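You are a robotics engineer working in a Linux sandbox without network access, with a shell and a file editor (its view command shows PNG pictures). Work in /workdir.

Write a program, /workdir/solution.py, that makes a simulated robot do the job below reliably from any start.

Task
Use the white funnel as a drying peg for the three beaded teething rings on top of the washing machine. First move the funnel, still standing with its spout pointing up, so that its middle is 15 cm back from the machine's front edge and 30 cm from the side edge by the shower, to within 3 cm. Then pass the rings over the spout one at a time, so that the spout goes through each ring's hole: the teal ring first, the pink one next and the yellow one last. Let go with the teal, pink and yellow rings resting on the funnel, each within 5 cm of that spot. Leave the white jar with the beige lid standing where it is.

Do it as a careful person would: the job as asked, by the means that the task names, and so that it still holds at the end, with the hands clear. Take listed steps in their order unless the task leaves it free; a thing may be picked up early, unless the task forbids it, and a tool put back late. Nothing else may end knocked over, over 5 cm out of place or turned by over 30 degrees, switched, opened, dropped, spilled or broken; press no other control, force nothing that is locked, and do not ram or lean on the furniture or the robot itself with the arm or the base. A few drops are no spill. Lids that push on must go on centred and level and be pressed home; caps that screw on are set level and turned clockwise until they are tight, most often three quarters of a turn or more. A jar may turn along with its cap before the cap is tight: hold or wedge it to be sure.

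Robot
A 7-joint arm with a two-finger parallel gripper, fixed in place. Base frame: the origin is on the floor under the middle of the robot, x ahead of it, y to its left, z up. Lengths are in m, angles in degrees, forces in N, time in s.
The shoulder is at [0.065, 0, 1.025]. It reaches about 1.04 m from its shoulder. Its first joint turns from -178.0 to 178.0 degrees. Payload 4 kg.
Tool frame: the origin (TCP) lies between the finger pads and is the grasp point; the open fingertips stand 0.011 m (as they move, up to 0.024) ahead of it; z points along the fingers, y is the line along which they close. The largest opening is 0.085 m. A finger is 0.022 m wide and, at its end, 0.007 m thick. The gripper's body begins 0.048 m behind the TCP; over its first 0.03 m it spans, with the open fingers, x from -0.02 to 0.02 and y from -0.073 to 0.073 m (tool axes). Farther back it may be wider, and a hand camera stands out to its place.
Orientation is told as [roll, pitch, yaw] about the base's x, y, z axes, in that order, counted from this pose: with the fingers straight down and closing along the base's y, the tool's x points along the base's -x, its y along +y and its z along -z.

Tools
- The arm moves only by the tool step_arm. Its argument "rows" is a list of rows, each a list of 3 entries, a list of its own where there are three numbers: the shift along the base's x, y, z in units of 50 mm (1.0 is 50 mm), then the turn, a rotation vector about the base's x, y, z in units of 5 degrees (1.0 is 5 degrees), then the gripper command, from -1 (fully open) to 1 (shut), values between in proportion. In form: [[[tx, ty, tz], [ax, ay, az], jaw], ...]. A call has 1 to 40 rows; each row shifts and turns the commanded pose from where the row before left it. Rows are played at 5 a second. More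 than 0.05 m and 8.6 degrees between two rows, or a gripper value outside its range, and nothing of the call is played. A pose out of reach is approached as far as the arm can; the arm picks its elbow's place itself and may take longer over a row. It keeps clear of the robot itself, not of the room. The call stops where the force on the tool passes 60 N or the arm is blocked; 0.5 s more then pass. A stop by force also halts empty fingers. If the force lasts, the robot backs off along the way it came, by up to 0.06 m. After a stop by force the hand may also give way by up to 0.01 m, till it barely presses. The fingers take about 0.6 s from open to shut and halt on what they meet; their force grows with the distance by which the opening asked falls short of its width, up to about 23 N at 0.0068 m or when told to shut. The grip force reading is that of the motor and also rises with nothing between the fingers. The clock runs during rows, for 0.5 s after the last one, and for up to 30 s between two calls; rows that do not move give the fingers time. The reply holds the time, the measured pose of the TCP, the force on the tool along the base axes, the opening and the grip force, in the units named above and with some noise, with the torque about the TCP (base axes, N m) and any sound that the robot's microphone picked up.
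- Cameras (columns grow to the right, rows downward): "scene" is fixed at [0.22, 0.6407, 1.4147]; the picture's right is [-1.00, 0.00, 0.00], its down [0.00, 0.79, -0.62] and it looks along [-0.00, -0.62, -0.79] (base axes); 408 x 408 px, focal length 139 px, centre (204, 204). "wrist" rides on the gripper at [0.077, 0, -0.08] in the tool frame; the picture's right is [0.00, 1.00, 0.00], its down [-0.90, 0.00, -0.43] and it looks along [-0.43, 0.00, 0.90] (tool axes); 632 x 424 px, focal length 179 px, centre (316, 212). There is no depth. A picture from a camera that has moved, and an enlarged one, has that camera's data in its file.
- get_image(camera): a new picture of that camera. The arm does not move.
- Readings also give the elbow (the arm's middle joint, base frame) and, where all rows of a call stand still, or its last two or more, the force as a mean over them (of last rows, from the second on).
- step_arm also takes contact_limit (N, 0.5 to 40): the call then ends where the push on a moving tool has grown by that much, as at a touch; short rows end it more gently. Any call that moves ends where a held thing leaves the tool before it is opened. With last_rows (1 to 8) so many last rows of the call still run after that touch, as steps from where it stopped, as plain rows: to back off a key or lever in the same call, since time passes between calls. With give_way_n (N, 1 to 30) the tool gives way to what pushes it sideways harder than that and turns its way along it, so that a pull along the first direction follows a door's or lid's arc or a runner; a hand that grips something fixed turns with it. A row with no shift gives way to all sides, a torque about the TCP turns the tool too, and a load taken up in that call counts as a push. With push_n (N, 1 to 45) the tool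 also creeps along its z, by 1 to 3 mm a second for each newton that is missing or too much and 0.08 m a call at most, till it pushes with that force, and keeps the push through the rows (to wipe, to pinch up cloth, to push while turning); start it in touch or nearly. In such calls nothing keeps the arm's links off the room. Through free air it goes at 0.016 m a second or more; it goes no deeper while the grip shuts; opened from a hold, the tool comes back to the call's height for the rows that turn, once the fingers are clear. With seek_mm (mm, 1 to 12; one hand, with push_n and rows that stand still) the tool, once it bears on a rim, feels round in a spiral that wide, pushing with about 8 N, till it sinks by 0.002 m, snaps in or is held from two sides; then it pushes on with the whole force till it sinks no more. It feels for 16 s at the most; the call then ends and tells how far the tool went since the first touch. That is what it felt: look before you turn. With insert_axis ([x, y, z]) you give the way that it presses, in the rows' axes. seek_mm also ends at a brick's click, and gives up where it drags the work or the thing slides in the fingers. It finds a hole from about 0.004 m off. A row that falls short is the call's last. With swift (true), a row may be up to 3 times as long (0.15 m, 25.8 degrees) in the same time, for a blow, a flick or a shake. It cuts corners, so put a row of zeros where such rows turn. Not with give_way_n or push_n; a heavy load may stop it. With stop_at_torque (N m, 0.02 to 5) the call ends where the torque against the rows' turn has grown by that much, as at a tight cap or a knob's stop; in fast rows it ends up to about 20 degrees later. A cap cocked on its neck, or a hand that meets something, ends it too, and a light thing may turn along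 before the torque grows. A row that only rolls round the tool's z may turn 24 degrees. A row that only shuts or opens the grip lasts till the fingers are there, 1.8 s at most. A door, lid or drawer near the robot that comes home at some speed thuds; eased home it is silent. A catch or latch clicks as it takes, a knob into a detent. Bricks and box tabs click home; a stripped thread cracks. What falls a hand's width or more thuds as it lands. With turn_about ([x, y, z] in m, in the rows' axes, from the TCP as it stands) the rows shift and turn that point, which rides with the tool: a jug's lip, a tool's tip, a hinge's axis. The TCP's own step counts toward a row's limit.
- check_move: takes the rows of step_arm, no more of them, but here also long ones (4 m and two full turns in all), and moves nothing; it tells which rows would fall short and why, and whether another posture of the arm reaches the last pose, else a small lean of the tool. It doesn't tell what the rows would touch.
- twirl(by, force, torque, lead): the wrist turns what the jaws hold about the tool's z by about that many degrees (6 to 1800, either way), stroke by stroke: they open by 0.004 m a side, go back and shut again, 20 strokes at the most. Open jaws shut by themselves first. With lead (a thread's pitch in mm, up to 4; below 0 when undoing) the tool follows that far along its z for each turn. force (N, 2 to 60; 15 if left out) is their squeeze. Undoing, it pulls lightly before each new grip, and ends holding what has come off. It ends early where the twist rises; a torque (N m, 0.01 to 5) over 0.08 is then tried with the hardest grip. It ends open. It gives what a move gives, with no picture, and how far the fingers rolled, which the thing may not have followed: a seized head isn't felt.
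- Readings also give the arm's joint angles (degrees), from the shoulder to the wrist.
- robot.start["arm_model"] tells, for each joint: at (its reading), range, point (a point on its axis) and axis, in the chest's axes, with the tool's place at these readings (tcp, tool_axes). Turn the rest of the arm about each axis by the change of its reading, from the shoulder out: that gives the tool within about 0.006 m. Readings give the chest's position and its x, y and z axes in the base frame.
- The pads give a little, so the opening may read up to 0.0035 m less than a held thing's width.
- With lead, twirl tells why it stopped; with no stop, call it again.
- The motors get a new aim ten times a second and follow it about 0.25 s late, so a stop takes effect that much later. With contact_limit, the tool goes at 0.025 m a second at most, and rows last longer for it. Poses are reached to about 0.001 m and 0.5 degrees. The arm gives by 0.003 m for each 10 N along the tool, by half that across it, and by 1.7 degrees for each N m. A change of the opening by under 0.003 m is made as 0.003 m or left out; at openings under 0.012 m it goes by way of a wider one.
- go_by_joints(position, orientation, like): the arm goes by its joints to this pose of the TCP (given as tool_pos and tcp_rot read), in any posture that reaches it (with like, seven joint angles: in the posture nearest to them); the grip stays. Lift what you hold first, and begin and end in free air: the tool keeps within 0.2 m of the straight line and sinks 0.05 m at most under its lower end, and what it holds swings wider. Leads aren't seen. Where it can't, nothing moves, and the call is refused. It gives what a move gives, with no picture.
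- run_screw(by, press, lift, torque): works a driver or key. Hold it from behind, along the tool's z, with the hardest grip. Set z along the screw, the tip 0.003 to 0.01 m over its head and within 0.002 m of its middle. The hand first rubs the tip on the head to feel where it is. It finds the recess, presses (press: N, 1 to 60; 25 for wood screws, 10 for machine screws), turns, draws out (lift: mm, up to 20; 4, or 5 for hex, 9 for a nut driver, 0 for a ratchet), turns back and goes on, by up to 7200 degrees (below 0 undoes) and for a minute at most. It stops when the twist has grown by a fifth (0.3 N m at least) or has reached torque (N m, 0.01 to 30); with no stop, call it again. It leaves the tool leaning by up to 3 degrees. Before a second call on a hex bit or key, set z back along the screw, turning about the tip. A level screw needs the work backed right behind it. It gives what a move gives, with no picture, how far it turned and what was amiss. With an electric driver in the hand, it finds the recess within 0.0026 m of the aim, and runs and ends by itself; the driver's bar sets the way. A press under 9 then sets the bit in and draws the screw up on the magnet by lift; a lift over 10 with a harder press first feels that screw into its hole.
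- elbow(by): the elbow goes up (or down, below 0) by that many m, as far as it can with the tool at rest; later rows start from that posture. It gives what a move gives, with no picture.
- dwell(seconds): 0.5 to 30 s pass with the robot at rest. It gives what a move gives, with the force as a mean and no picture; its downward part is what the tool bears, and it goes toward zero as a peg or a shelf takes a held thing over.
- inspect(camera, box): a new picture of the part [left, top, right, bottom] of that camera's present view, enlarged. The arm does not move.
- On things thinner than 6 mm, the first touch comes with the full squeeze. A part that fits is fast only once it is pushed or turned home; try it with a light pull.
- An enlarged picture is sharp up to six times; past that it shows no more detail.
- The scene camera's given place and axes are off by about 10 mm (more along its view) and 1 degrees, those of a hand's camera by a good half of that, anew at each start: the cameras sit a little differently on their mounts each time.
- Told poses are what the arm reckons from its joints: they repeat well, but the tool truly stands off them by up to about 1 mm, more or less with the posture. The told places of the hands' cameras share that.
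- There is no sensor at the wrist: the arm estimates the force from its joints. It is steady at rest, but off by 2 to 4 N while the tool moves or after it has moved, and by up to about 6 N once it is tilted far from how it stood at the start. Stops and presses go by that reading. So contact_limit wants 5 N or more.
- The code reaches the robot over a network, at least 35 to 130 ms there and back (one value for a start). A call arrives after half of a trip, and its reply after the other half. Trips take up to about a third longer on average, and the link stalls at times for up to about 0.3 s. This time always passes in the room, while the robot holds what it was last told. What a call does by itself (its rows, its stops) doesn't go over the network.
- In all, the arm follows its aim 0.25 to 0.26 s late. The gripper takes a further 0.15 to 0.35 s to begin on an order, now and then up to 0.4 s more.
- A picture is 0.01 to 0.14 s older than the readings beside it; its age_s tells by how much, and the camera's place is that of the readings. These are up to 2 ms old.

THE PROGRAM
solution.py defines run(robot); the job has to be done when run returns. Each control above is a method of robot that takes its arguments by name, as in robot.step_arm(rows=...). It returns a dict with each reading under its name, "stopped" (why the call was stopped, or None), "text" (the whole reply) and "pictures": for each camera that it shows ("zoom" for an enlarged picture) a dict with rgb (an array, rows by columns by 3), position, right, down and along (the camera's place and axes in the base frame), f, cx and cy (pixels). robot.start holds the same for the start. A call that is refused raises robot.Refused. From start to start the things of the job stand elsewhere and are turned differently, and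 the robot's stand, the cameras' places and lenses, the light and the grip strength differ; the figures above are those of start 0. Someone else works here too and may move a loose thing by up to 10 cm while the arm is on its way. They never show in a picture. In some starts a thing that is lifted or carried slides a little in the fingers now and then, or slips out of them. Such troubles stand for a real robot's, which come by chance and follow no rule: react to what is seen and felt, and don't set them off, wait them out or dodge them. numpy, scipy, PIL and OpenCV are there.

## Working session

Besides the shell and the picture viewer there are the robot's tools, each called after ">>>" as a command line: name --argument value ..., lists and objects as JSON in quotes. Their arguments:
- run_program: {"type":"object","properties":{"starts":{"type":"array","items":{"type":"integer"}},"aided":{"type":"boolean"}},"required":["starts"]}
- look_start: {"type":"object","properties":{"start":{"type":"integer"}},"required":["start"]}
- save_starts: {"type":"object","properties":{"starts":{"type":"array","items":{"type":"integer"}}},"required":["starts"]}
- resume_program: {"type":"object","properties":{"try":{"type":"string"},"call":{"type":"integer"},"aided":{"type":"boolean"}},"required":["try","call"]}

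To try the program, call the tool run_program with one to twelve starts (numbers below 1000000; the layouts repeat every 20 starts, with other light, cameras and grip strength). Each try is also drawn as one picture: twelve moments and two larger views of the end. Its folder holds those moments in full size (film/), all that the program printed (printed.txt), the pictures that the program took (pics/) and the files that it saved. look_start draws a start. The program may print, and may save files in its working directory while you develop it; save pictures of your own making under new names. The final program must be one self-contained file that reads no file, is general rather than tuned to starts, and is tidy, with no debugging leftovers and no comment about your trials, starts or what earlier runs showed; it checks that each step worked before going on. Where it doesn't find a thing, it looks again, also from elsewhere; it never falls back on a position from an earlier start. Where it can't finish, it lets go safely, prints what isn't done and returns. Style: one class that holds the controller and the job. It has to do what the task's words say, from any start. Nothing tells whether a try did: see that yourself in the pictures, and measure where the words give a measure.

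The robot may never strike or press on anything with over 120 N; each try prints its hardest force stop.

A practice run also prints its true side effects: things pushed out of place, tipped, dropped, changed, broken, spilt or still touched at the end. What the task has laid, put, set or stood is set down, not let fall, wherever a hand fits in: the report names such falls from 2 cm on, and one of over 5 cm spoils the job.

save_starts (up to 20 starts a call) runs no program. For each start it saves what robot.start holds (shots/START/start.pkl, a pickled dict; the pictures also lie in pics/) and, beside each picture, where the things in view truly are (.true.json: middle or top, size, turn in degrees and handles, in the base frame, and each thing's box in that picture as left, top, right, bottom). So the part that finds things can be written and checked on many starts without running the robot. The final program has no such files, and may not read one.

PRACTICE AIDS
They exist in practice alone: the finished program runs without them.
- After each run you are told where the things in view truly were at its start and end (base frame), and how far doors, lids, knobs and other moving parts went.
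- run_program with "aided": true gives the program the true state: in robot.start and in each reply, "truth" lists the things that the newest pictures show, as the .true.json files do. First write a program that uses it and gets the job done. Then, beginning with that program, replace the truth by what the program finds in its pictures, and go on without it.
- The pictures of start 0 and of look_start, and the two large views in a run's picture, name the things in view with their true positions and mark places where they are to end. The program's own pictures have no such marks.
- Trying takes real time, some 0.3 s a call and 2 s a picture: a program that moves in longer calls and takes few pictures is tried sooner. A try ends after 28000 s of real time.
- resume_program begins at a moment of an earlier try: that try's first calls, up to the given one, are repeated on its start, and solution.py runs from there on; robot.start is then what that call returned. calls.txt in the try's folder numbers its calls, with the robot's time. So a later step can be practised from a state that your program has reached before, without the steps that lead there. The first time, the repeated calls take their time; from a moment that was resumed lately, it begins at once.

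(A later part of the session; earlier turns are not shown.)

>>> run_program --starts '[524,525,526,527,528,529,530,531,532,533,534,535]'

```text
start 524: the program ran to its end; ended at 187 s after 139 calls; force stops 0; side effects: none; picture: runs/057_start524/film.png
truly, at the start (base frame, m): funnel middle [0.424, 0.246, 0.912], turned 140.0 degrees; washer top top [0.429, 0.363, 0.85], turned -45.0 degrees; teething ring middle [0.236, 0.532, 0.858], turned 35.0 degrees; teething ring middle [0.426, 0.56, 0.858], turned -95.0 degrees; teething ring middle [0.304, 0.389, 0.858], turned -135.0 degrees; scent bead jar middle [0.616, 0.318, 0.917], turned -12.0 degrees; jar lid middle [0.616, 0.318, 0.991], turned -12.0 degrees; washer program dial middle [0.306, 0.24, 0.783], turned to 0.0 degrees (shut 0.0, open 310.0); toilet roll middle [0.709, 0.466, 1.027], turned 147.0 degrees; toilet roll middle [0.642, 0.542, 1.172], turned -25.0 degrees; toilet roll middle [0.631, 0.552, 1.027], turned 53.0 degrees; toilet roll middle [0.708, 0.467, 0.929], turned 100.0 degrees; toilet roll middle [0.793, 0.383, 1.027], turned -119.0 degrees; toilet roll middle [0.626, 0.55, 0.929], turned 6.0 degrees; toilet roll middle [0.544, 0.629, 1.027], turned -41.0 degrees; toilet roll middle [0.538, 0.636, 1.172], turned -72.0 degrees
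truly, at the end (base frame, m): funnel middle [0.426, 0.359, 0.912], turned 140.0 degrees; teething ring middle [0.425, 0.359, 0.918], turned -85.0 degrees; teething ring middle [0.425, 0.358, 0.935], turned 125.0 degrees; teething ring middle [0.426, 0.359, 0.952], turned 125.0 degrees; scent bead jar middle [0.616, 0.318, 0.917], turned -12.0 degrees; jar lid middle [0.616, 0.318, 0.991], turned -12.0 degrees; washer program dial middle [0.306, 0.24, 0.783], turned to 0.0 degrees (shut 0.0, open 310.0); toilet roll middle [0.642, 0.542, 1.172], turned -25.0 degrees; toilet roll middle [0.538, 0.636, 1.172], turned -72.0 degrees
truly, parts that move: washer program dial turns from 0 (shut) to 310 (open) degrees: 0 at the start, 0 to 0 on the way, 0 at the end; detergent drawer slides from 0 (shut) to 170 (open) mm: 0 at the start, 0 to 0 on the way, 0 at the end
Done: the funnel is 0 mm from its spot and bears the rings in the order teal, pink, yellow.

start 525: the program ran to its end; ended at 184 s after 131 calls; force stops 0; side effects: none; picture: runs/057_start525/film.png
truly, at the start (base frame, m): funnel middle [0.577, 0.129, 0.912], turned 139.0 degrees; washer top top [0.465, 0.327, 0.85], turned -45.0 degrees; teething ring middle [0.228, 0.459, 0.858], turned -63.0 degrees; teething ring middle [0.315, 0.528, 0.858], turned 29.0 degrees; teething ring middle [0.296, 0.356, 0.858], turned 177.0 degrees; scent bead jar middle [0.631, 0.289, 0.917], turned 37.0 degrees; detergent drawer middle [0.267, 0.429, 0.764], slid to 0.0 (shut 0.0, open 0.17); washer program dial middle [0.342, 0.205, 0.783], turned to 0.0 degrees (shut 0.0, open 310.0)
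truly, at the end (base frame, m): funnel middle [0.463, 0.323, 0.912], turned 139.0 degrees; washer top top [0.465, 0.327, 0.85], turned -45.0 degrees; teething ring middle [0.463, 0.324, 0.918], turned -178.0 degrees; teething ring middle [0.464, 0.323, 0.935], turned -96.0 degrees; teething ring middle [0.463, 0.324, 0.952], turned 63.0 degrees; scent bead jar middle [0.631, 0.289, 0.917], turned 37.0 degrees; jar lid middle [0.631, 0.289, 0.991], turned 37.0 degrees; washer program dial middle [0.342, 0.205, 0.783], turned to 0.0 degrees (shut 0.0, open 310.0); toilet roll middle [0.677, 0.506, 1.172], turned -25.0 degrees; toilet roll middle [0.573, 0.6, 1.172], turned -72.0 degrees
truly, parts that move: detergent drawer slides from 0 (shut) to 170 (open) mm: 0 at the start, 0 to 0 on the way, 0 at the end; washer program dial turns from 0 (shut) to 310 (open) degrees: 0 at the start, 0 to 0 on the way, 0 at the end; washer door turns from 0 (shut) to 125 (open) degrees: 0 at the start, 0 to 0 on the way, 0 at the end
Done: the funnel is 0 mm from its spot and bears the rings in the order teal, pink, yellow.

start 526: the program ran to its end; ended at 186 s after 137 calls; force stops 0; side effects: none; picture: runs/057_start526/film.png
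truly, at the start (base frame, m): funnel middle [0.416, 0.179, 0.912], turned 141.0 degrees; washer top top [0.394, 0.327, 0.85], turned -45.0 degrees; teething ring middle [0.206, 0.467, 0.858], turned -47.0 degrees; teething ring middle [0.35, 0.559, 0.858], turned -2.0 degrees; teething ring middle [0.264, 0.372, 0.858], turned -93.0 degrees; scent bead jar middle [0.6, 0.264, 0.917], turned 102.0 degrees; toilet roll middle [0.503, 0.6, 1.172], turned -72.0 degrees; toilet roll middle [0.509, 0.594, 1.027], turned -41.0 degrees; washer program dial middle [0.271, 0.205, 0.783], turned to 0.0 degrees (shut 0.0, open 310.0); toilet roll middle [0.596, 0.517, 1.027], turned 53.0 degrees; jar lid middle [0.6, 0.264, 0.991], turned 102.0 degrees; toilet roll middle [0.512, 0.6, 0.929], turned -88.0 degrees; toilet roll middle [0.42, 0.687, 0.929], turned -135.0 degrees; toilet roll middle [0.591, 0.515, 0.929], turned 6.0 degrees; toilet roll middle [0.674, 0.431, 1.027], turned 147.0 degrees
truly, at the end (base frame, m): funnel middle [0.392, 0.324, 0.912], turned 141.0 degrees; teething ring middle [0.391, 0.324, 0.918], turned -175.0 degrees; teething ring middle [0.392, 0.324, 0.935], turned -160.0 degrees; teething ring middle [0.392, 0.324, 0.952], turned 137.0 degrees; scent bead jar middle [0.6, 0.264, 0.917], turned 102.0 degrees; jar lid middle [0.6, 0.264, 0.991], turned 102.0 degrees; washer program dial middle [0.271, 0.205, 0.783], turned to 0.0 degrees (shut 0.0, open 310.0); toilet roll middle [0.503, 0.6, 1.172], turned -72.0 degrees
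truly, parts that move: washer program dial turns from 0 (shut) to 310 (open) degrees: 0 at the start, 0 to 0 on the way, 0 at the end
Done: the funnel is 1 mm from its spot and bears the rings in the order teal, pink, yellow.

start 527: the program ran to its end; ended at 197 s after 143 calls; force stops 0; side effects: none; picture: runs/057_start527/film.png
truly, at the start (base frame, m): funnel middle [0.651, 0.183, 0.912], turned -141.0 degrees; washer top top [0.5, 0.363, 0.85], turned -45.0 degrees; teething ring middle [0.271, 0.493, 0.858], turned 129.0 degrees; teething ring middle [0.406, 0.498, 0.858], turned -78.0 degrees; teething ring middle [0.338, 0.373, 0.858], turned 157.0 degrees; scent bead jar middle [0.714, 0.324, 0.917], turned -38.0 degrees
truly, at the end (base frame, m): funnel middle [0.496, 0.36, 0.912], turned -141.0 degrees; teething ring middle [0.495, 0.361, 0.918], turned 60.0 degrees; teething ring middle [0.496, 0.36, 0.936], turned 180.0 degrees; teething ring middle [0.495, 0.361, 0.953], turned 50.0 degrees; scent bead jar middle [0.714, 0.324, 0.917], turned -38.0 degrees; jar lid middle [0.714, 0.324, 0.991], turned -38.0 degrees; washer program dial middle [0.377, 0.24, 0.783], turned to 0.0 degrees (shut 0.0, open 310.0); toilet roll middle [0.712, 0.542, 1.172], turned -25.0 degrees; toilet roll middle [0.609, 0.636, 1.172], turned -72.0 degrees
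truly, parts that move: washer program dial turns from 0 (shut) to 310 (open) degrees: 0 at the start, 0 to 0 on the way, 0 at the end; detergent drawer slides from 0 (shut) to 170 (open) mm: 0 at the start, 0 to 0 on the way, 0 at the end; washer door turns from 0 (shut) to 125 (open) degrees: 0 at the start, 0 to 0 on the way, 0 at the end
Done: the funnel is 0 mm from its spot and bears the rings in the order teal, pink, yellow.

start 528: the program ran to its end; ended at 194 s after 139 calls; force stops 0; side effects: none; picture: runs/057_start528/film.png
truly, at the start (base frame, m): funnel middle [0.571, 0.143, 0.912], turned -132.0 degrees; washer top top [0.465, 0.327, 0.85], turned -45.0 degrees; teething ring middle [0.279, 0.422, 0.858], turned -40.0 degrees; teething ring middle [0.331, 0.556, 0.858], turned 9.0 degrees; teething ring middle [0.339, 0.354, 0.858], turned -135.0 degrees; scent bead jar middle [0.641, 0.301, 0.917], turned 175.0 degrees; jar lid middle [0.641, 0.301, 0.991], turned 175.0 degrees
truly, at the end (base frame, m): funnel middle [0.46, 0.323, 0.912], turned -132.0 degrees; teething ring middle [0.459, 0.325, 0.919], turned 168.0 degrees; teething ring middle [0.46, 0.324, 0.936], turned -118.0 degrees; teething ring middle [0.459, 0.323, 0.953], turned 124.0 degrees; scent bead jar middle [0.641, 0.301, 0.917], turned 175.0 degrees; jar lid middle [0.641, 0.301, 0.991], turned 175.0 degrees; washer program dial middle [0.342, 0.205, 0.783], turned to 0.0 degrees (shut 0.0, open 310.0); toilet roll middle [0.677, 0.506, 1.172], turned -25.0 degrees; toilet roll middle [0.573, 0.6, 1.172], turned -72.0 degrees
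truly, parts that move: washer program dial turns from 0 (shut) to 310 (open) degrees: 0 at the start, 0 to 0 on the way, 0 at the end; detergent drawer slides from 0 (shut) to 170 (open) mm: 0 at the start, 0 to 0 on the way, 0 at the end; washer door turns from 0 (shut) to 125 (open) degrees: 0 at the start, 0 to 0 on the way, 0 at the end
Done: the funnel is 1 mm from its spot and bears the rings in the order teal, pink, yellow.

start 529: the program ran to its end; ended at 177 s after 131 calls; force stops 0; side effects: none; picture: runs/057_start529/film.png
truly, at the start (base frame, m): funnel middle [0.489, 0.183, 0.912], turned 138.0 degrees; washer top top [0.429, 0.292, 0.85], turned -45.0 degrees; teething ring middle [0.246, 0.438, 0.858], turned -156.0 degrees; teething ring middle [0.391, 0.476, 0.858], turned -9.0 degrees; teething ring middle [0.345, 0.383, 0.858], turned 131.0 degrees; scent bead jar middle [0.629, 0.132, 0.917], turned 138.0 degrees; jar lid middle [0.629, 0.132, 0.991], turned 138.0 degrees; toilet roll middle [0.642, 0.471, 1.172], turned -25.0 degrees; toilet roll middle [0.538, 0.565, 1.172], turned -72.0 degrees; toilet roll middle [0.631, 0.482, 1.027], turned 53.0 degrees; toilet roll middle [0.544, 0.559, 1.027], turned -41.0 degrees; toilet roll middle [0.709, 0.395, 1.027], turned 147.0 degrees; washer program dial middle [0.306, 0.169, 0.783], turned to 0.0 degrees (shut 0.0, open 310.0); toilet roll middle [0.626, 0.479, 0.929], turned 6.0 degrees; toilet roll middle [0.708, 0.397, 0.929], turned 100.0 degrees; toilet roll middle [0.548, 0.565, 0.929], turned -88.0 degrees
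truly, at the end (base frame, m): funnel middle [0.429, 0.289, 0.912], turned 138.0 degrees; teething ring middle [0.428, 0.29, 0.918], turned 64.0 degrees; teething ring middle [0.428, 0.29, 0.935], turned -149.0 degrees; teething ring middle [0.428, 0.289, 0.952], turned 67.0 degrees; scent bead jar middle [0.629, 0.132, 0.917], turned 138.0 degrees; jar lid middle [0.629, 0.132, 0.991], turned 138.0 degrees; washer program dial middle [0.306, 0.169, 0.783], turned to 0.0 degrees (shut 0.0, open 310.0); toilet roll middle [0.642, 0.471, 1.172], turned -25.0 degrees; toilet roll middle [0.538, 0.565, 1.172], turned -72.0 degrees
truly, parts that move: washer program dial turns from 0 (shut) to 310 (open) degrees: 0 at the start, 0 to 0 on the way, 0 at the end; detergent drawer slides from 0 (shut) to 170 (open) mm: 0 at the start, 0 to 0 on the way, 0 at the end
Done: the funnel is 1 mm from its spot and bears the rings in the order teal, pink, yellow.

start 530: the program ran to its end; ended at 184 s after 132 calls; force stops 0; side effects: none; picture: runs/057_start530/film.png
truly, at the start (base frame, m): funnel middle [0.619, 0.221, 0.912], turned 103.0 degrees; washer top top [0.5, 0.363, 0.85], turned -45.0 degrees; teething ring middle [0.259, 0.494, 0.858], turned 39.0 degrees; teething ring middle [0.353, 0.555, 0.858], turned -5.0 degrees; teething ring middle [0.382, 0.433, 0.858], turned -124.0 degrees; scent bead jar middle [0.696, 0.347, 0.917], turned 47.0 degrees; washer program dial middle [0.377, 0.24, 0.783], turned to 0.0 degrees (shut 0.0, open 310.0)
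truly, at the end (base frame, m): funnel middle [0.499, 0.36, 0.912], turned 104.0 degrees; teething ring middle [0.498, 0.362, 0.918], turned -87.0 degrees; teething ring middle [0.498, 0.361, 0.935], turned -117.0 degrees; teething ring middle [0.498, 0.36, 0.953], turned 123.0 degrees; scent bead jar middle [0.696, 0.347, 0.917], turned 47.0 degrees; jar lid middle [0.696, 0.347, 0.991], turned 47.0 degrees; washer program dial middle [0.377, 0.24, 0.783], turned to 0.0 degrees (shut 0.0, open 310.0); toilet roll middle [0.712, 0.542, 1.172], turned -25.0 degrees; toilet roll middle [0.609, 0.636, 1.172], turned -72.0 degrees
truly, parts that move: washer program dial turns from 0 (shut) to 310 (open) degrees: 0 at the start, 0 to 0 on the way, 0 at the end; detergent drawer slides from 0 (shut) to 170 (open) mm: 0 at the start, 0 to 0 on the way, 0 at the end; washer door turns from 0 (shut) to 125 (open) degrees: 0 at the start, 0 to 0 on the way, 0 at the end
Done: the funnel is 1 mm from its spot and bears the rings in the order teal, pink, yellow.

start 531: the program ran to its end; ended at 184 s after 138 calls; force stops 0; side effects: none; picture: runs/057_start531/film.png
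truly, at the start (base frame, m): funnel middle [0.438, 0.262, 0.912], turned -42.0 degrees; washer top top [0.465, 0.327, 0.85], turned -45.0 degrees; teething ring middle [0.266, 0.484, 0.858], turned 89.0 degrees; teething ring middle [0.363, 0.562, 0.858], turned 31.0 degrees; teething ring middle [0.345, 0.39, 0.858], turned 29.0 degrees; scent bead jar middle [0.56, 0.134, 0.917], turned -63.0 degrees; jar lid middle [0.56, 0.134, 0.991], turned -63.0 degrees; washer program dial middle [0.342, 0.205, 0.783], turned to 0.0 degrees (shut 0.0, open 310.0)
truly, at the end (base frame, m): funnel middle [0.461, 0.325, 0.912], turned -42.0 degrees; teething ring middle [0.46, 0.326, 0.918], turned -57.0 degrees; teething ring middle [0.461, 0.326, 0.935], turned -99.0 degrees; teething ring middle [0.46, 0.326, 0.952], turned -56.0 degrees; scent bead jar middle [0.56, 0.134, 0.917], turned -63.0 degrees; jar lid middle [0.56, 0.134, 0.991], turned -63.0 degrees; washer program dial middle [0.342, 0.205, 0.783], turned to 0.0 degrees (shut 0.0, open 310.0); toilet roll middle [0.677, 0.506, 1.172], turned -25.0 degrees; toilet roll middle [0.573, 0.6, 1.172], turned -72.0 degrees
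truly, parts that move: washer program dial turns from 0 (shut) to 310 (open) degrees: 0 at the start, 0 to 0 on the way, 0 at the end; detergent drawer slides from 0 (shut) to 170 (open) mm: 0 at the start, 0 to 0 on the way, 0 at the end; washer door turns from 0 (shut) to 125 (open) degrees: 0 at the start, 0 to 0 on the way, 0 at the end
Done: the funnel is 0 mm from its spot and bears the rings in the order teal, pink, yellow.

start 532: the program ran to its end; ended at 187 s after 139 calls; force stops 0; side effects: none; picture: runs/057_start532/film.png
truly, at the start (base frame, m): funnel middle [0.646, 0.122, 0.912], turned 134.0 degrees; washer top top [0.5, 0.292, 0.85], turned -45.0 degrees; teething ring middle [0.274, 0.423, 0.858], turned 165.0 degrees; teething ring middle [0.441, 0.396, 0.858], turned 124.0 degrees; teething ring middle [0.361, 0.279, 0.858], turned 141.0 degrees; scent bead jar middle [0.606, 0.352, 0.917], turned 48.0 degrees; washer program dial middle [0.377, 0.169, 0.783], turned to 0.0 degrees (shut 0.0, open 310.0); jar lid middle [0.606, 0.352, 0.991], turned 48.0 degrees
truly, at the end (base frame, m): funnel middle [0.495, 0.289, 0.912], turned 133.0 degrees; teething ring middle [0.494, 0.29, 0.918], turned 85.0 degrees; teething ring middle [0.495, 0.29, 0.935], turned 27.0 degrees; teething ring middle [0.493, 0.29, 0.952], turned 69.0 degrees; scent bead jar middle [0.606, 0.352, 0.917], turned 48.0 degrees; jar lid middle [0.606, 0.352, 0.991], turned 48.0 degrees; washer program dial middle [0.377, 0.169, 0.783], turned to 0.0 degrees (shut 0.0, open 310.0); toilet roll middle [0.712, 0.471, 1.172], turned -25.0 degrees; toilet roll middle [0.609, 0.565, 1.172], turned -72.0 degrees
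truly, parts that move: washer program dial turns from 0 (shut) to 310 (open) degrees: 0 at the start, 0 to 0 on the way, 0 at the end; detergent drawer slides from 0 (shut) to 170 (open) mm: 0 at the start, 0 to 0 on the way, 0 at the end; washer door turns from 0 (shut) to 125 (open) degrees: 0 at the start, 0 to 0 on the way, 0 at the end
Done: the funnel is 1 mm from its spot and bears the rings in the order teal, pink, yellow.

start 533: the program ran to its end; ended at 174 s after 131 calls; force stops 0; side effects: none; picture: runs/057_start533/film.png
truly, at the start (base frame, m): funnel middle [0.667, 0.127, 0.912], turned -130.0 degrees; washer top top [0.535, 0.327, 0.85], turned -45.0 degrees; teething ring middle [0.313, 0.445, 0.858], turned 178.0 degrees; teething ring middle [0.511, 0.539, 0.858], turned 87.0 degrees; teething ring middle [0.411, 0.293, 0.858], turned 129.0 degrees; scent bead jar middle [0.707, 0.31, 0.917], turned 99.0 degrees; detergent drawer middle [0.338, 0.429, 0.764], slid to 0.0 (shut 0.0, open 0.17)
truly, at the end (base frame, m): funnel middle [0.531, 0.325, 0.912], turned -131.0 degrees; teething ring middle [0.531, 0.326, 0.918], turned 65.0 degrees; teething ring middle [0.531, 0.326, 0.935], turned 45.0 degrees; teething ring middle [0.53, 0.326, 0.952], turned 36.0 degrees; scent bead jar middle [0.707, 0.31, 0.917], turned 99.0 degrees; jar lid middle [0.707, 0.31, 0.991], turned 99.0 degrees; washer program dial middle [0.412, 0.205, 0.783], turned to 0.0 degrees (shut 0.0, open 310.0); toilet roll middle [0.748, 0.506, 1.172], turned -25.0 degrees; toilet roll middle [0.644, 0.6, 1.172], turned -72.0 degrees
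truly, parts that move: detergent drawer slides from 0 (shut) to 170 (open) mm: 0 at the start, 0 to 0 on the way, 0 at the end; washer program dial turns from 0 (shut) to 310 (open) degrees: 0 at the start, 0 to 0 on the way, 0 at the end; washer door turns from 0 (shut) to 125 (open) degrees: 0 at the start, 0 to 0 on the way, 0 at the end
Done: the funnel is 1 mm from its spot and bears the rings in the order teal, pink, yellow.

start 534: the program ran to its end; ended at 237 s after 181 calls; force stops 0; side effects: none; picture: runs/057_start534/film.png
truly, at the start (base frame, m): funnel middle [0.456, 0.213, 0.912], turned -45.0 degrees; washer top top [0.429, 0.292, 0.85], turned -45.0 degrees; teething ring middle [0.231, 0.381, 0.858], turned -32.0 degrees; teething ring middle [0.299, 0.49, 0.858], turned 118.0 degrees; teething ring middle [0.304, 0.318, 0.858], turned -135.0 degrees; scent bead jar middle [0.631, 0.261, 0.917], turned 93.0 degrees; jar lid middle [0.631, 0.261, 0.991], turned 93.0 degrees; washer program dial middle [0.306, 0.169, 0.783], turned to 0.0 degrees (shut 0.0, open 310.0); toilet roll middle [0.709, 0.395, 1.027], turned 147.0 degrees; toilet roll middle [0.642, 0.471, 1.172], turned -25.0 degrees; toilet roll middle [0.631, 0.482, 1.027], turned 53.0 degrees; toilet roll middle [0.793, 0.313, 1.027], turned -119.0 degrees; toilet roll middle [0.708, 0.397, 0.929], turned 100.0 degrees; toilet roll middle [0.626, 0.479, 0.929], turned 6.0 degrees; toilet roll middle [0.544, 0.559, 1.027], turned -41.0 degrees; toilet roll middle [0.538, 0.565, 1.172], turned -72.0 degrees
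truly, at the end (base frame, m): funnel middle [0.429, 0.292, 0.912], turned -43.0 degrees; washer top top [0.429, 0.292, 0.85], turned -45.0 degrees; teething ring middle [0.429, 0.292, 0.918], turned -178.0 degrees; teething ring middle [0.429, 0.292, 0.935], turned 3.0 degrees; teething ring middle [0.43, 0.293, 0.952], turned 122.0 degrees; scent bead jar middle [0.631, 0.261, 0.917], turned 93.0 degrees; jar lid middle [0.631, 0.261, 0.991], turned 93.0 degrees; washer program dial middle [0.306, 0.169, 0.783], turned to 0.0 degrees (shut 0.0, open 310.0); toilet roll middle [0.642, 0.471, 1.172], turned -25.0 degrees; toilet roll middle [0.538, 0.565, 1.172], turned -72.0 degrees
truly, parts that move: washer program dial turns from 0 (shut) to 310 (open) degrees: 0 at the start, 0 to 0 on the way, 0 at the end; detergent drawer slides from 0 (shut) to 170 (open) mm: 0 at the start, 0 to 0 on the way, 0 at the end; washer door turns from 0 (shut) to 125 (open) degrees: 0 at the start, 0 to 0 on the way, 0 at the end
Done: the funnel is 3 mm from its spot and bears the rings in the order teal, pink, yellow.

start 535: the program ran to its end; ended at 206 s after 154 calls; force stops 0; side effects: none; picture: runs/057_start535/film.png
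truly, at the start (base frame, m): funnel middle [0.505, 0.204, 0.912], turned 44.0 degrees; washer top top [0.394, 0.327, 0.85], turned -45.0 degrees; teething ring middle [0.181, 0.433, 0.858], turned -106.0 degrees; teething ring middle [0.254, 0.545, 0.858], turned -175.0 degrees; teething ring middle [0.297, 0.269, 0.858], turned 147.0 degrees; scent bead jar middle [0.508, 0.382, 0.917], turned 41.0 degrees; jar lid middle [0.508, 0.382, 0.991], turned 41.0 degrees; washer program dial middle [0.271, 0.205, 0.783], turned to 0.0 degrees (shut 0.0, open 310.0)
truly, at the end (base frame, m): funnel middle [0.391, 0.326, 0.912], turned 44.0 degrees; teething ring middle [0.39, 0.327, 0.919], turned 81.0 degrees; teething ring middle [0.392, 0.326, 0.936], turned 77.0 degrees; teething ring middle [0.39, 0.327, 0.953], turned 42.0 degrees; scent bead jar middle [0.508, 0.382, 0.917], turned 41.0 degrees; jar lid middle [0.508, 0.382, 0.991], turned 41.0 degrees; washer program dial middle [0.271, 0.205, 0.783], turned to 0.0 degrees (shut 0.0, open 310.0); toilet roll middle [0.606, 0.506, 1.172], turned -25.0 degrees; toilet roll middle [0.503, 0.6, 1.172], turned -72.0 degrees
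truly, parts that move: washer program dial turns from 0 (shut) to 310 (open) degrees: 0 at the start, 0 to 0 on the way, 0 at the end; detergent drawer slides from 0 (shut) to 170 (open) mm: 0 at the start, 0 to 0 on the way, 0 at the end; washer door turns from 0 (shut) to 125 (open) degrees: 0 at the start, 0 to 0 on the way, 0 at the end
Done: the funnel is 1 mm from its spot and bears the rings in the order teal, pink, yellow.
```

>>> run_program --starts '[536,537,538,539,540,541,542,543,544,545,546,547]'

```text
start 536: the program ran to its end; ended at 184 s after 140 calls; force stops 0; side effects: none; picture: runs/058_start536/film.png
truly, at the start (base frame, m): funnel middle [0.518, 0.224, 0.912], turned -38.0 degrees; washer top top [0.535, 0.327, 0.85], turned -45.0 degrees; teething ring middle [0.368, 0.46, 0.858], turned 129.0 degrees; teething ring middle [0.505, 0.494, 0.858], turned -144.0 degrees; teething ring middle [0.41, 0.354, 0.858], turned -135.0 degrees; scent bead jar middle [0.721, 0.293, 0.917], turned -160.0 degrees; washer program dial middle [0.412, 0.205, 0.783], turned to 0.0 degrees (shut 0.0, open 310.0); washer temperature button middle [0.519, 0.12, 0.758], slid to -0.0 (shut 0.0, open 0.003)
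truly, at the end (base frame, m): funnel middle [0.532, 0.326, 0.912], turned -38.0 degrees; teething ring middle [0.531, 0.327, 0.918], turned 7.0 degrees; teething ring middle [0.532, 0.327, 0.935], turned 88.0 degrees; teething ring middle [0.531, 0.327, 0.952], turned 127.0 degrees; scent bead jar middle [0.721, 0.293, 0.917], turned -160.0 degrees; jar lid middle [0.721, 0.293, 0.991], turned -160.0 degrees; washer program dial middle [0.412, 0.205, 0.783], turned to 0.0 degrees (shut 0.0, open 310.0); toilet roll middle [0.748, 0.506, 1.172], turned -25.0 degrees; toilet roll middle [0.644, 0.6, 1.172], turned -72.0 degrees
truly, parts that move: washer program dial turns from 0 (shut) to 310 (open) degrees: 0 at the start, 0 to 0 on the way, 0 at the end; washer temperature button slides from 0 (shut) to 3 (open) mm: -0 at the start, -0 to -0 on the way, -0 at the end; detergent drawer slides from 0 (shut) to 170 (open) mm: 0 at the start, 0 to 0 on the way, 0 at the end; washer door turns from 0 (shut) to 125 (open) degrees: 0 at the start, 0 to 0 on the way, 0 at the end
Done: the funnel is 1 mm from its spot and bears the rings in the order teal, pink, yellow.

start 537: the program ran to its end; ended at 191 s after 141 calls; force stops 0; side effects: none; picture: runs/058_start537/film.png
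truly, at the start (base frame, m): funnel middle [0.58, 0.156, 0.912], turned -135.0 degrees; washer top top [0.5, 0.292, 0.85], turned -45.0 degrees; teething ring middle [0.293, 0.378, 0.858], turned 170.0 degrees; teething ring middle [0.449, 0.431, 0.858], turned 152.0 degrees; teething ring middle [0.366, 0.277, 0.858], turned -46.0 degrees; scent bead jar middle [0.706, 0.228, 0.917], turned -88.0 degrees; washer program dial middle [0.377, 0.169, 0.783], turned to 0.0 degrees (shut 0.0, open 310.0); jar lid middle [0.706, 0.228, 0.991], turned -88.0 degrees
truly, at the end (base frame, m): funnel middle [0.498, 0.29, 0.912], turned -137.0 degrees; teething ring middle [0.497, 0.291, 0.918], turned 63.0 degrees; teething ring middle [0.498, 0.291, 0.935], turned 54.0 degrees; teething ring middle [0.497, 0.291, 0.952], turned -138.0 degrees; scent bead jar middle [0.706, 0.228, 0.917], turned -88.0 degrees; jar lid middle [0.706, 0.228, 0.991], turned -88.0 degrees; washer program dial middle [0.377, 0.169, 0.783], turned to 0.0 degrees (shut 0.0, open 310.0); toilet roll middle [0.713, 0.471, 1.172], turned -25.0 degrees; toilet roll middle [0.609, 0.565, 1.172], turned -72.0 degrees
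truly, parts that move: washer program dial turns from 0 (shut) to 310 (open) degrees: 0 at the start, 0 to 0 on the way, 0 at the end; detergent drawer slides from 0 (shut) to 170 (open) mm: 0 at the start, 0 to 0 on the way, 0 at the end; washer door turns from 0 (shut) to 125 (open) degrees: 0 at the start, 0 to 0 on the way, 0 at the end
Done: the funnel is 1 mm from its spot and bears the rings in the order teal, pink, yellow.

start 538: the program ran to its end; ended at 170 s after 132 calls; force stops 0; side effects: none; picture: runs/058_start538/film.png
truly, at the start (base frame, m): funnel middle [0.474, 0.313, 0.912], turned 135.0 degrees; washer top top [0.464, 0.398, 0.85], turned -45.0 degrees; teething ring middle [0.241, 0.545, 0.858], turned -163.0 degrees; teething ring middle [0.387, 0.537, 0.858], turned 107.0 degrees; teething ring middle [0.34, 0.443, 0.858], turned -139.0 degrees; scent bead jar middle [0.718, 0.313, 0.917], turned -5.0 degrees; washer program dial middle [0.342, 0.275, 0.783], turned to 0.0 degrees (shut 0.0, open 310.0); detergent drawer middle [0.267, 0.5, 0.764], slid to 0.0 (shut 0.0, open 0.17)
truly, at the end (base frame, m): funnel middle [0.462, 0.395, 0.912], turned 134.0 degrees; teething ring middle [0.461, 0.396, 0.918], turned 60.0 degrees; teething ring middle [0.46, 0.395, 0.935], turned 4.0 degrees; teething ring middle [0.461, 0.395, 0.952], turned 124.0 degrees; scent bead jar middle [0.718, 0.313, 0.917], turned -5.0 degrees; washer program dial middle [0.342, 0.275, 0.783], turned to 0.0 degrees (shut 0.0, open 310.0); jar lid middle [0.718, 0.313, 0.991], turned -5.0 degrees; toilet roll middle [0.677, 0.577, 1.172], turned -25.0 degrees; toilet roll middle [0.573, 0.671, 1.172], turned -72.0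 degrees
truly, parts that move: washer program dial turns from 0 (shut) to 310 (open) degrees: 0 at the start, 0 to 0 on the way, 0 at the end; detergent drawer slides from 0 (shut) to 170 (open) mm: 0 at the start, 0 to 0 on the way, 0 at the end
Done: the funnel is 1 mm from its spot and bears the rings in the order teal, pink, yellow.

start 539: the program ran to its end; ended at 183 s after 128 calls; force stops 0; side effects: none; picture: runs/058_start539/film.png
truly, at the start (base frame, m): funnel middle [0.626, 0.289, 0.912], turned -49.0 degrees; washer top top [0.535, 0.327, 0.85], turned -45.0 degrees; teething ring middle [0.311, 0.414, 0.858], turned 86.0 degrees; teething ring middle [0.423, 0.593, 0.858], turned 22.0 degrees; teething ring middle [0.405, 0.465, 0.858], turned 119.0 degrees; scent bead jar middle [0.748, 0.235, 0.917], turned 53.0 degrees
truly, at the end (base frame, m): funnel middle [0.532, 0.322, 0.912], turned -48.0 degrees; teething ring middle [0.531, 0.322, 0.918], turned -32.0 degrees; teething ring middle [0.532, 0.322, 0.935], turned -115.0 degrees; teething ring middle [0.532, 0.323, 0.952], turned 8.0 degrees; scent bead jar middle [0.748, 0.235, 0.917], turned 53.0 degrees; jar lid middle [0.748, 0.235, 0.991], turned 53.0 degrees; washer program dial middle [0.412, 0.205, 0.783], turned to 0.0 degrees (shut 0.0, open 310.0); toilet roll middle [0.748, 0.506, 1.172], turned -25.0 degrees; toilet roll middle [0.644, 0.6, 1.172], turned -72.0 degrees
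truly, parts that move: washer program dial turns from 0 (shut) to 310 (open) degrees: 0 at the start, 0 to 0 on the way, 0 at the end; detergent drawer slides from 0 (shut) to 170 (open) mm: 0 at the start, 0 to 0 on the way, 0 at the end; washer start button slides from 0 (shut) to 3 (open) mm: -0 at the start, -0 to -0 on the way, -0 at the end; washer door turns from 0 (shut) to 125 (open) degrees: 0 at the start, 0 to 0 on the way, 0 at the end
Done: the funnel is 1 mm from its spot and bears the rings in the order teal, pink, yellow.

start 540: the program ran to its end; ended at 169 s after 126 calls; force stops 0; side effects: none; picture: runs/058_start540/film.png
truly, at the start (base frame, m): funnel middle [0.614, 0.384, 0.912], turned -44.0 degrees; washer top top [0.5, 0.363, 0.85], turned -45.0 degrees; teething ring middle [0.317, 0.477, 0.858], turned 135.0 degrees; teething ring middle [0.416, 0.607, 0.858], turned -176.0 degrees; teething ring middle [0.382, 0.327, 0.858], turned -45.0 degrees; scent bead jar middle [0.69, 0.246, 0.917], turned -112.0 degrees; jar lid middle [0.69, 0.246, 0.991], turned -112.0 degrees; washer program dial middle [0.377, 0.24, 0.783], turned to 0.0 degrees (shut 0.0, open 310.0)
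truly, at the end (base frame, m): funnel middle [0.497, 0.361, 0.912], turned -44.0 degrees; teething ring middle [0.497, 0.361, 0.918], turned 2.0 degrees; teething ring middle [0.497, 0.361, 0.935], turned 25.0 degrees; teething ring middle [0.496, 0.361, 0.952], turned -150.0 degrees; scent bead jar middle [0.69, 0.246, 0.917], turned -112.0 degrees; jar lid middle [0.69, 0.246, 0.991], turned -112.0 degrees; washer program dial middle [0.377, 0.24, 0.783], turned to 0.0 degrees (shut 0.0, open 310.0); toilet roll middle [0.713, 0.541, 1.172], turned -25.0 degrees; toilet roll middle [0.609, 0.636, 1.172], turned -72.0 degrees
truly, parts that move: washer program dial turns from 0 (shut) to 310 (open) degrees: 0 at the start, 0 to 0 on the way, 0 at the end; detergent drawer slides from 0 (shut) to 170 (open) mm: 0 at the start, 0 to 0 on the way, 0 at the end; washer door turns from 0 (shut) to 125 (open) degrees: 0 at the start, 0 to 0 on the way, 0 at the end
Done: the funnel is 2 mm from its spot and bears the rings in the order teal, pink, yellow.

start 541: the program ran to its end; ended at 183 s after 130 calls; force stops 0; side effects: none; picture: runs/058_start541/film.png
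truly, at the start (base frame, m): funnel middle [0.559, 0.198, 0.912], turned 141.0 degrees; washer top top [0.535, 0.327, 0.85], turned -45.0 degrees; teething ring middle [0.309, 0.388, 0.858], turned -50.0 degrees; teething ring middle [0.406, 0.559, 0.858], turned -53.0 degrees; teething ring middle [0.434, 0.385, 0.858], turned 55.0 degrees; scent bead jar middle [0.669, 0.11, 0.917], turned -36.0 degrees; jar lid middle [0.669, 0.11, 0.991], turned -36.0 degrees; washer program dial middle [0.412, 0.205, 0.783], turned to 0.0 degrees (shut 0.0, open 310.0); washer temperature button middle [0.519, 0.12, 0.758], slid to -0.0 (shut 0.0, open 0.003)
truly, at the end (base frame, m): funnel middle [0.531, 0.324, 0.912], turned 140.0 degrees; washer top top [0.535, 0.327, 0.85], turned -45.0 degrees; teething ring middle [0.53, 0.325, 0.918], turned -173.0 degrees; teething ring middle [0.531, 0.325, 0.935], turned -174.0 degrees; teething ring middle [0.53, 0.325, 0.952], turned 5.0 degrees; scent bead jar middle [0.669, 0.11, 0.917], turned -36.0 degrees; jar lid middle [0.669, 0.11, 0.991], turned -36.0 degrees; washer program dial middle [0.412, 0.205, 0.783], turned to 0.0 degrees (shut 0.0, open 310.0)
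truly, parts that move: washer program dial turns from 0 (shut) to 310 (open) degrees: 0 at the start, 0 to 0 on the way, 0 at the end; washer temperature button slides from 0 (shut) to 3 (open) mm: -0 at the start, -0 to -0 on the way, -0 at the end; washer door turns from 0 (shut) to 125 (open) degrees: 0 at the start, 0 to 0 on the way, 0 at the end; detergent drawer slides from 0 (shut) to 170 (open) mm: 0 at the start, 0 to 0 on the way, 0 at the end
Done: the funnel is 1 mm from its spot and bears the rings in the order teal, pink, yellow.

start 542: the program ran to its end; ended at 193 s after 130 calls; force stops 0; side effects: none; picture: runs/058_start542/film.png
truly, at the start (base frame, m): funnel middle [0.621, 0.137, 0.912], turned -142.0 degrees; washer top top [0.465, 0.327, 0.85], turned -45.0 degrees; teething ring middle [0.242, 0.423, 0.858], turned 59.0 degrees; teething ring middle [0.332, 0.543, 0.858], turned -113.0 degrees; teething ring middle [0.334, 0.371, 0.858], turned 70.0 degrees; scent bead jar middle [0.709, 0.229, 0.917], turned -50.0 degrees; washer temperature button middle [0.448, 0.12, 0.758], slid to -0.0 (shut 0.0, open 0.003); washer program dial middle [0.342, 0.205, 0.783], turned to 0.0 degrees (shut 0.0, open 310.0); washer start button middle [0.528, 0.04, 0.758], slid to -0.0 (shut 0.0, open 0.003); jar lid middle [0.709, 0.229, 0.991], turned -50.0 degrees
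truly, at the end (base frame, m): funnel middle [0.461, 0.324, 0.912], turned -141.0 degrees; teething ring middle [0.46, 0.325, 0.919], turned -119.0 degrees; teething ring middle [0.46, 0.325, 0.936], turned 123.0 degrees; teething ring middle [0.46, 0.325, 0.953], turned -57.0 degrees; scent bead jar middle [0.709, 0.229, 0.917], turned -50.0 degrees; washer program dial middle [0.342, 0.205, 0.783], turned to 0.0 degrees (shut 0.0, open 310.0); jar lid middle [0.709, 0.229, 0.991], turned -50.0 degrees; toilet roll middle [0.677, 0.506, 1.172], turned -25.0 degrees; toilet roll middle [0.573, 0.6, 1.172], turned -72.0 degrees
truly, parts that move: washer temperature button slides from 0 (shut) to 3 (open) mm: -0 at the start, -0 to -0 on the way, -0 at the end; washer program dial turns from 0 (shut) to 310 (open) degrees: 0 at the start, 0 to 0 on the way, 0 at the end; washer start button slides from 0 (shut) to 3 (open) mm: -0 at the start, -0 to -0 on the way, -0 at the end; detergent drawer slides from 0 (shut) to 170 (open) mm: 0 at the start, 0 to 0 on the way, 0 at the end; washer door turns from 0 (shut) to 125 (open) degrees: 0 at the start, 0 to 0 on the way, 0 at the end
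Done: the funnel is 1 mm from its spot and bears the rings in the order teal, pink, yellow.

start 543: the program ran to its end; ended at 183 s after 131 calls; force stops 0; side effects: none; picture: runs/058_start543/film.png
truly, at the start (base frame, m): funnel middle [0.508, 0.291, 0.912], turned -126.0 degrees; washer top top [0.5, 0.363, 0.85], turned -45.0 degrees; teething ring middle [0.292, 0.496, 0.858], turned -176.0 degrees; teething ring middle [0.472, 0.559, 0.858], turned -29.0 degrees; teething ring middle [0.39, 0.433, 0.858], turned -25.0 degrees; scent bead jar middle [0.684, 0.325, 0.917], turned 9.0 degrees; washer start button middle [0.564, 0.076, 0.758], slid to -0.0 (shut 0.0, open 0.003); washer temperature button middle [0.484, 0.156, 0.758], slid to -0.0 (shut 0.0, open 0.003); jar lid middle [0.684, 0.325, 0.991], turned 9.0 degrees; washer program dial middle [0.377, 0.24, 0.783], turned to 0.0 degrees (shut 0.0, open 310.0)
truly, at the end (base frame, m): funnel middle [0.499, 0.358, 0.912], turned -126.0 degrees; teething ring middle [0.498, 0.359, 0.918], turned 65.0 degrees; teething ring middle [0.498, 0.359, 0.935], turned -176.0 degrees; teething ring middle [0.498, 0.359, 0.952], turned -116.0 degrees; scent bead jar middle [0.684, 0.325, 0.917], turned 9.0 degrees; jar lid middle [0.684, 0.325, 0.991], turned 9.0 degrees; washer program dial middle [0.377, 0.24, 0.783], turned to 0.0 degrees (shut 0.0, open 310.0); toilet roll middle [0.712, 0.542, 1.172], turned -25.0 degrees; toilet roll middle [0.609, 0.636, 1.172], turned -72.0 degrees
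truly, parts that move: washer start button slides from 0 (shut) to 3 (open) mm: -0 at the start, -0 to -0 on the way, -0 at the end; washer temperature button slides from 0 (shut) to 3 (open) mm: -0 at the start, -0 to -0 on the way, -0 at the end; washer program dial turns from 0 (shut) to 310 (open) degrees: 0 at the start, 0 to 0 on the way, 0 at the end; detergent drawer slides from 0 (shut) to 170 (open) mm: 0 at the start, 0 to 0 on the way, 0 at the end; washer door turns from 0 (shut) to 125 (open) degrees: 0 at the start, 0 to 0 on the way, 0 at the end
Done: the funnel is 0 mm from its spot and bears the rings in the order teal, pink, yellow.

start 544: the program ran to its end; ended at 234 s after 163 calls; force stops 0; side effects: none; picture: runs/058_start544/film.png
truly, at the start (base frame, m): funnel middle [0.424, 0.246, 0.912], turned 140.0 degrees; washer top top [0.429, 0.363, 0.85], turned -45.0 degrees; teething ring middle [0.236, 0.532, 0.858], turned 35.0 degrees; teething ring middle [0.426, 0.56, 0.858], turned -95.0 degrees; teething ring middle [0.304, 0.389, 0.858], turned -135.0 degrees; scent bead jar middle [0.616, 0.318, 0.917], turned -12.0 degrees; washer program dial middle [0.306, 0.24, 0.783], turned to 0.0 degrees (shut 0.0, open 310.0); jar lid middle [0.616, 0.318, 0.991], turned -12.0 degrees; detergent drawer middle [0.231, 0.464, 0.764], slid to 0.0 (shut 0.0, open 0.17)
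truly, at the end (base frame, m): funnel middle [0.424, 0.359, 0.912], turned 140.0 degrees; teething ring middle [0.424, 0.359, 0.918], turned -116.0 degrees; teething ring middle [0.424, 0.358, 0.935], turned 123.0 degrees; teething ring middle [0.424, 0.359, 0.952], turned 125.0 degrees; scent bead jar middle [0.616, 0.318, 0.917], turned -12.0 degrees; jar lid middle [0.616, 0.318, 0.991], turned -12.0 degrees; washer program dial middle [0.306, 0.24, 0.783], turned to 0.0 degrees (shut 0.0, open 310.0); toilet roll middle [0.642, 0.542, 1.172], turned -25.0 degrees; toilet roll middle [0.538, 0.636, 1.172], turned -72.0 degrees
truly, parts that move: washer program dial turns from 0 (shut) to 310 (open) degrees: 0 at the start, 0 to 0 on the way, 0 at the end; detergent drawer slides from 0 (shut) to 170 (open) mm: 0 at the start, 0 to 0 on the way, 0 at the end; washer door turns from 0 (shut) to 125 (open) degrees: 0 at the start, 0 to 0 on the way, 0 at the end
Done: the funnel is 1 mm from its spot and bears the rings in the order teal, pink, yellow.

start 545: the program ran to its end; ended at 182 s after 130 calls; force stops 0; side effects: none; picture: runs/058_start545/film.png
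truly, at the start (base frame, m): funnel middle [0.577, 0.129, 0.912], turned 139.0 degrees; washer top top [0.465, 0.327, 0.85], turned -45.0 degrees; teething ring middle [0.228, 0.459, 0.858], turned -63.0 degrees; teething ring middle [0.315, 0.528, 0.858], turned 29.0 degrees; teething ring middle [0.296, 0.356, 0.858], turned 177.0 degrees; scent bead jar middle [0.631, 0.289, 0.917], turned 37.0 degrees
truly, at the end (base frame, m): funnel middle [0.461, 0.324, 0.912], turned 139.0 degrees; teething ring middle [0.46, 0.325, 0.918], turned -177.0 degrees; teething ring middle [0.461, 0.325, 0.935], turned -95.0 degrees; teething ring middle [0.461, 0.325, 0.952], turned 63.0 degrees; scent bead jar middle [0.631, 0.289, 0.917], turned 37.0 degrees; jar lid middle [0.631, 0.289, 0.991], turned 37.0 degrees; washer program dial middle [0.342, 0.205, 0.783], turned to 0.0 degrees (shut 0.0, open 310.0); toilet roll middle [0.677, 0.506, 1.172], turned -25.0 degrees; toilet roll middle [0.573, 0.6, 1.172], turned -72.0 degrees
truly, parts that move: washer program dial turns from 0 (shut) to 310 (open) degrees: 0 at the start, 0 to 0 on the way, 0 at the end; detergent drawer slides from 0 (shut) to 170 (open) mm: 0 at the start, 0 to 0 on the way, 0 at the end; washer door turns from 0 (shut) to 125 (open) degrees: 0 at the start, 0 to 0 on the way, 0 at the end
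Done: the funnel is 0 mm from its spot and bears the rings in the order teal, pink, yellow.

start 546: the program ran to its end; ended at 190 s after 139 calls; force stops 0; side effects: none; picture: runs/058_start546/film.png
truly, at the start (base frame, m): funnel middle [0.416, 0.179, 0.912], turned 141.0 degrees; washer top top [0.394, 0.327, 0.85], turned -45.0 degrees; teething ring middle [0.206, 0.467, 0.858], turned -47.0 degrees; teething ring middle [0.35, 0.559, 0.858], turned -2.0 degrees; teething ring middle [0.264, 0.372, 0.858], turned -93.0 degrees; scent bead jar middle [0.6, 0.264, 0.917], turned 102.0 degrees; detergent drawer middle [0.196, 0.429, 0.764], slid to 0.0 (shut 0.0, open 0.17)
truly, at the end (base frame, m): funnel middle [0.391, 0.324, 0.912], turned 142.0 degrees; teething ring middle [0.391, 0.325, 0.918], turned -174.0 degrees; teething ring middle [0.391, 0.324, 0.935], turned -166.0 degrees; teething ring middle [0.391, 0.324, 0.952], turned 148.0 degrees; scent bead jar middle [0.6, 0.264, 0.917], turned 102.0 degrees; jar lid middle [0.6, 0.264, 0.991], turned 102.0 degrees; washer program dial middle [0.271, 0.205, 0.783], turned to 0.0 degrees (shut 0.0, open 310.0); toilet roll middle [0.606, 0.506, 1.172], turned -25.0 degrees; toilet roll middle [0.503, 0.6, 1.172], turned -72.0 degrees
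truly, parts that move: detergent drawer slides from 0 (shut) to 170 (open) mm: 0 at the start, 0 to 0 on the way, 0 at the end; washer program dial turns from 0 (shut) to 310 (open) degrees: 0 at the start, 0 to 0 on the way, 0 at the end; washer door turns from 0 (shut) to 125 (open) degrees: 0 at the start, 0 to 0 on the way, 0 at the end
Done: the funnel is 1 mm from its spot and bears the rings in the order teal, pink, yellow.

start 547: the program ran to its end; ended at 193 s after 142 calls; force stops 0; side effects: none; picture: runs/058_start547/film.png
truly, at the start (base frame, m): funnel middle [0.651, 0.183, 0.912], turned -141.0 degrees; washer top top [0.5, 0.363, 0.85], turned -45.0 degrees; teething ring middle [0.271, 0.493, 0.858], turned 129.0 degrees; teething ring middle [0.406, 0.498, 0.858], turned -78.0 degrees; teething ring middle [0.338, 0.373, 0.858], turned 157.0 degrees; scent bead jar middle [0.714, 0.324, 0.917], turned -38.0 degrees
truly, at the end (base frame, m): funnel middle [0.498, 0.358, 0.912], turned -140.0 degrees; teething ring middle [0.497, 0.36, 0.918], turned -36.0 degrees; teething ring middle [0.498, 0.358, 0.935], turned -177.0 degrees; teething ring middle [0.497, 0.359, 0.952], turned 53.0 degrees; scent bead jar middle [0.714, 0.324, 0.917], turned -38.0 degrees; jar lid middle [0.714, 0.324, 0.991], turned -38.0 degrees; washer program dial middle [0.377, 0.24, 0.783], turned to 0.0 degrees (shut 0.0, open 310.0); toilet roll middle [0.712, 0.542, 1.172], turned -25.0 degrees; toilet roll middle [0.609, 0.636, 1.172], turned -72.0 degrees
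truly, parts that move: washer program dial turns from 0 (shut) to 310 (open) degrees: 0 at the start, 0 to 0 on the way, 0 at the end; detergent drawer slides from 0 (shut) to 170 (open) mm: 0 at the start, 0 to 0 on the way, 0 at the end; washer door turns from 0 (shut) to 125 (open) degrees: 0 at the start, 0 to 0 on the way, 0 at the end
Done: the funnel is 1 mm from its spot and bears the rings in the order teal, pink, yellow.
```

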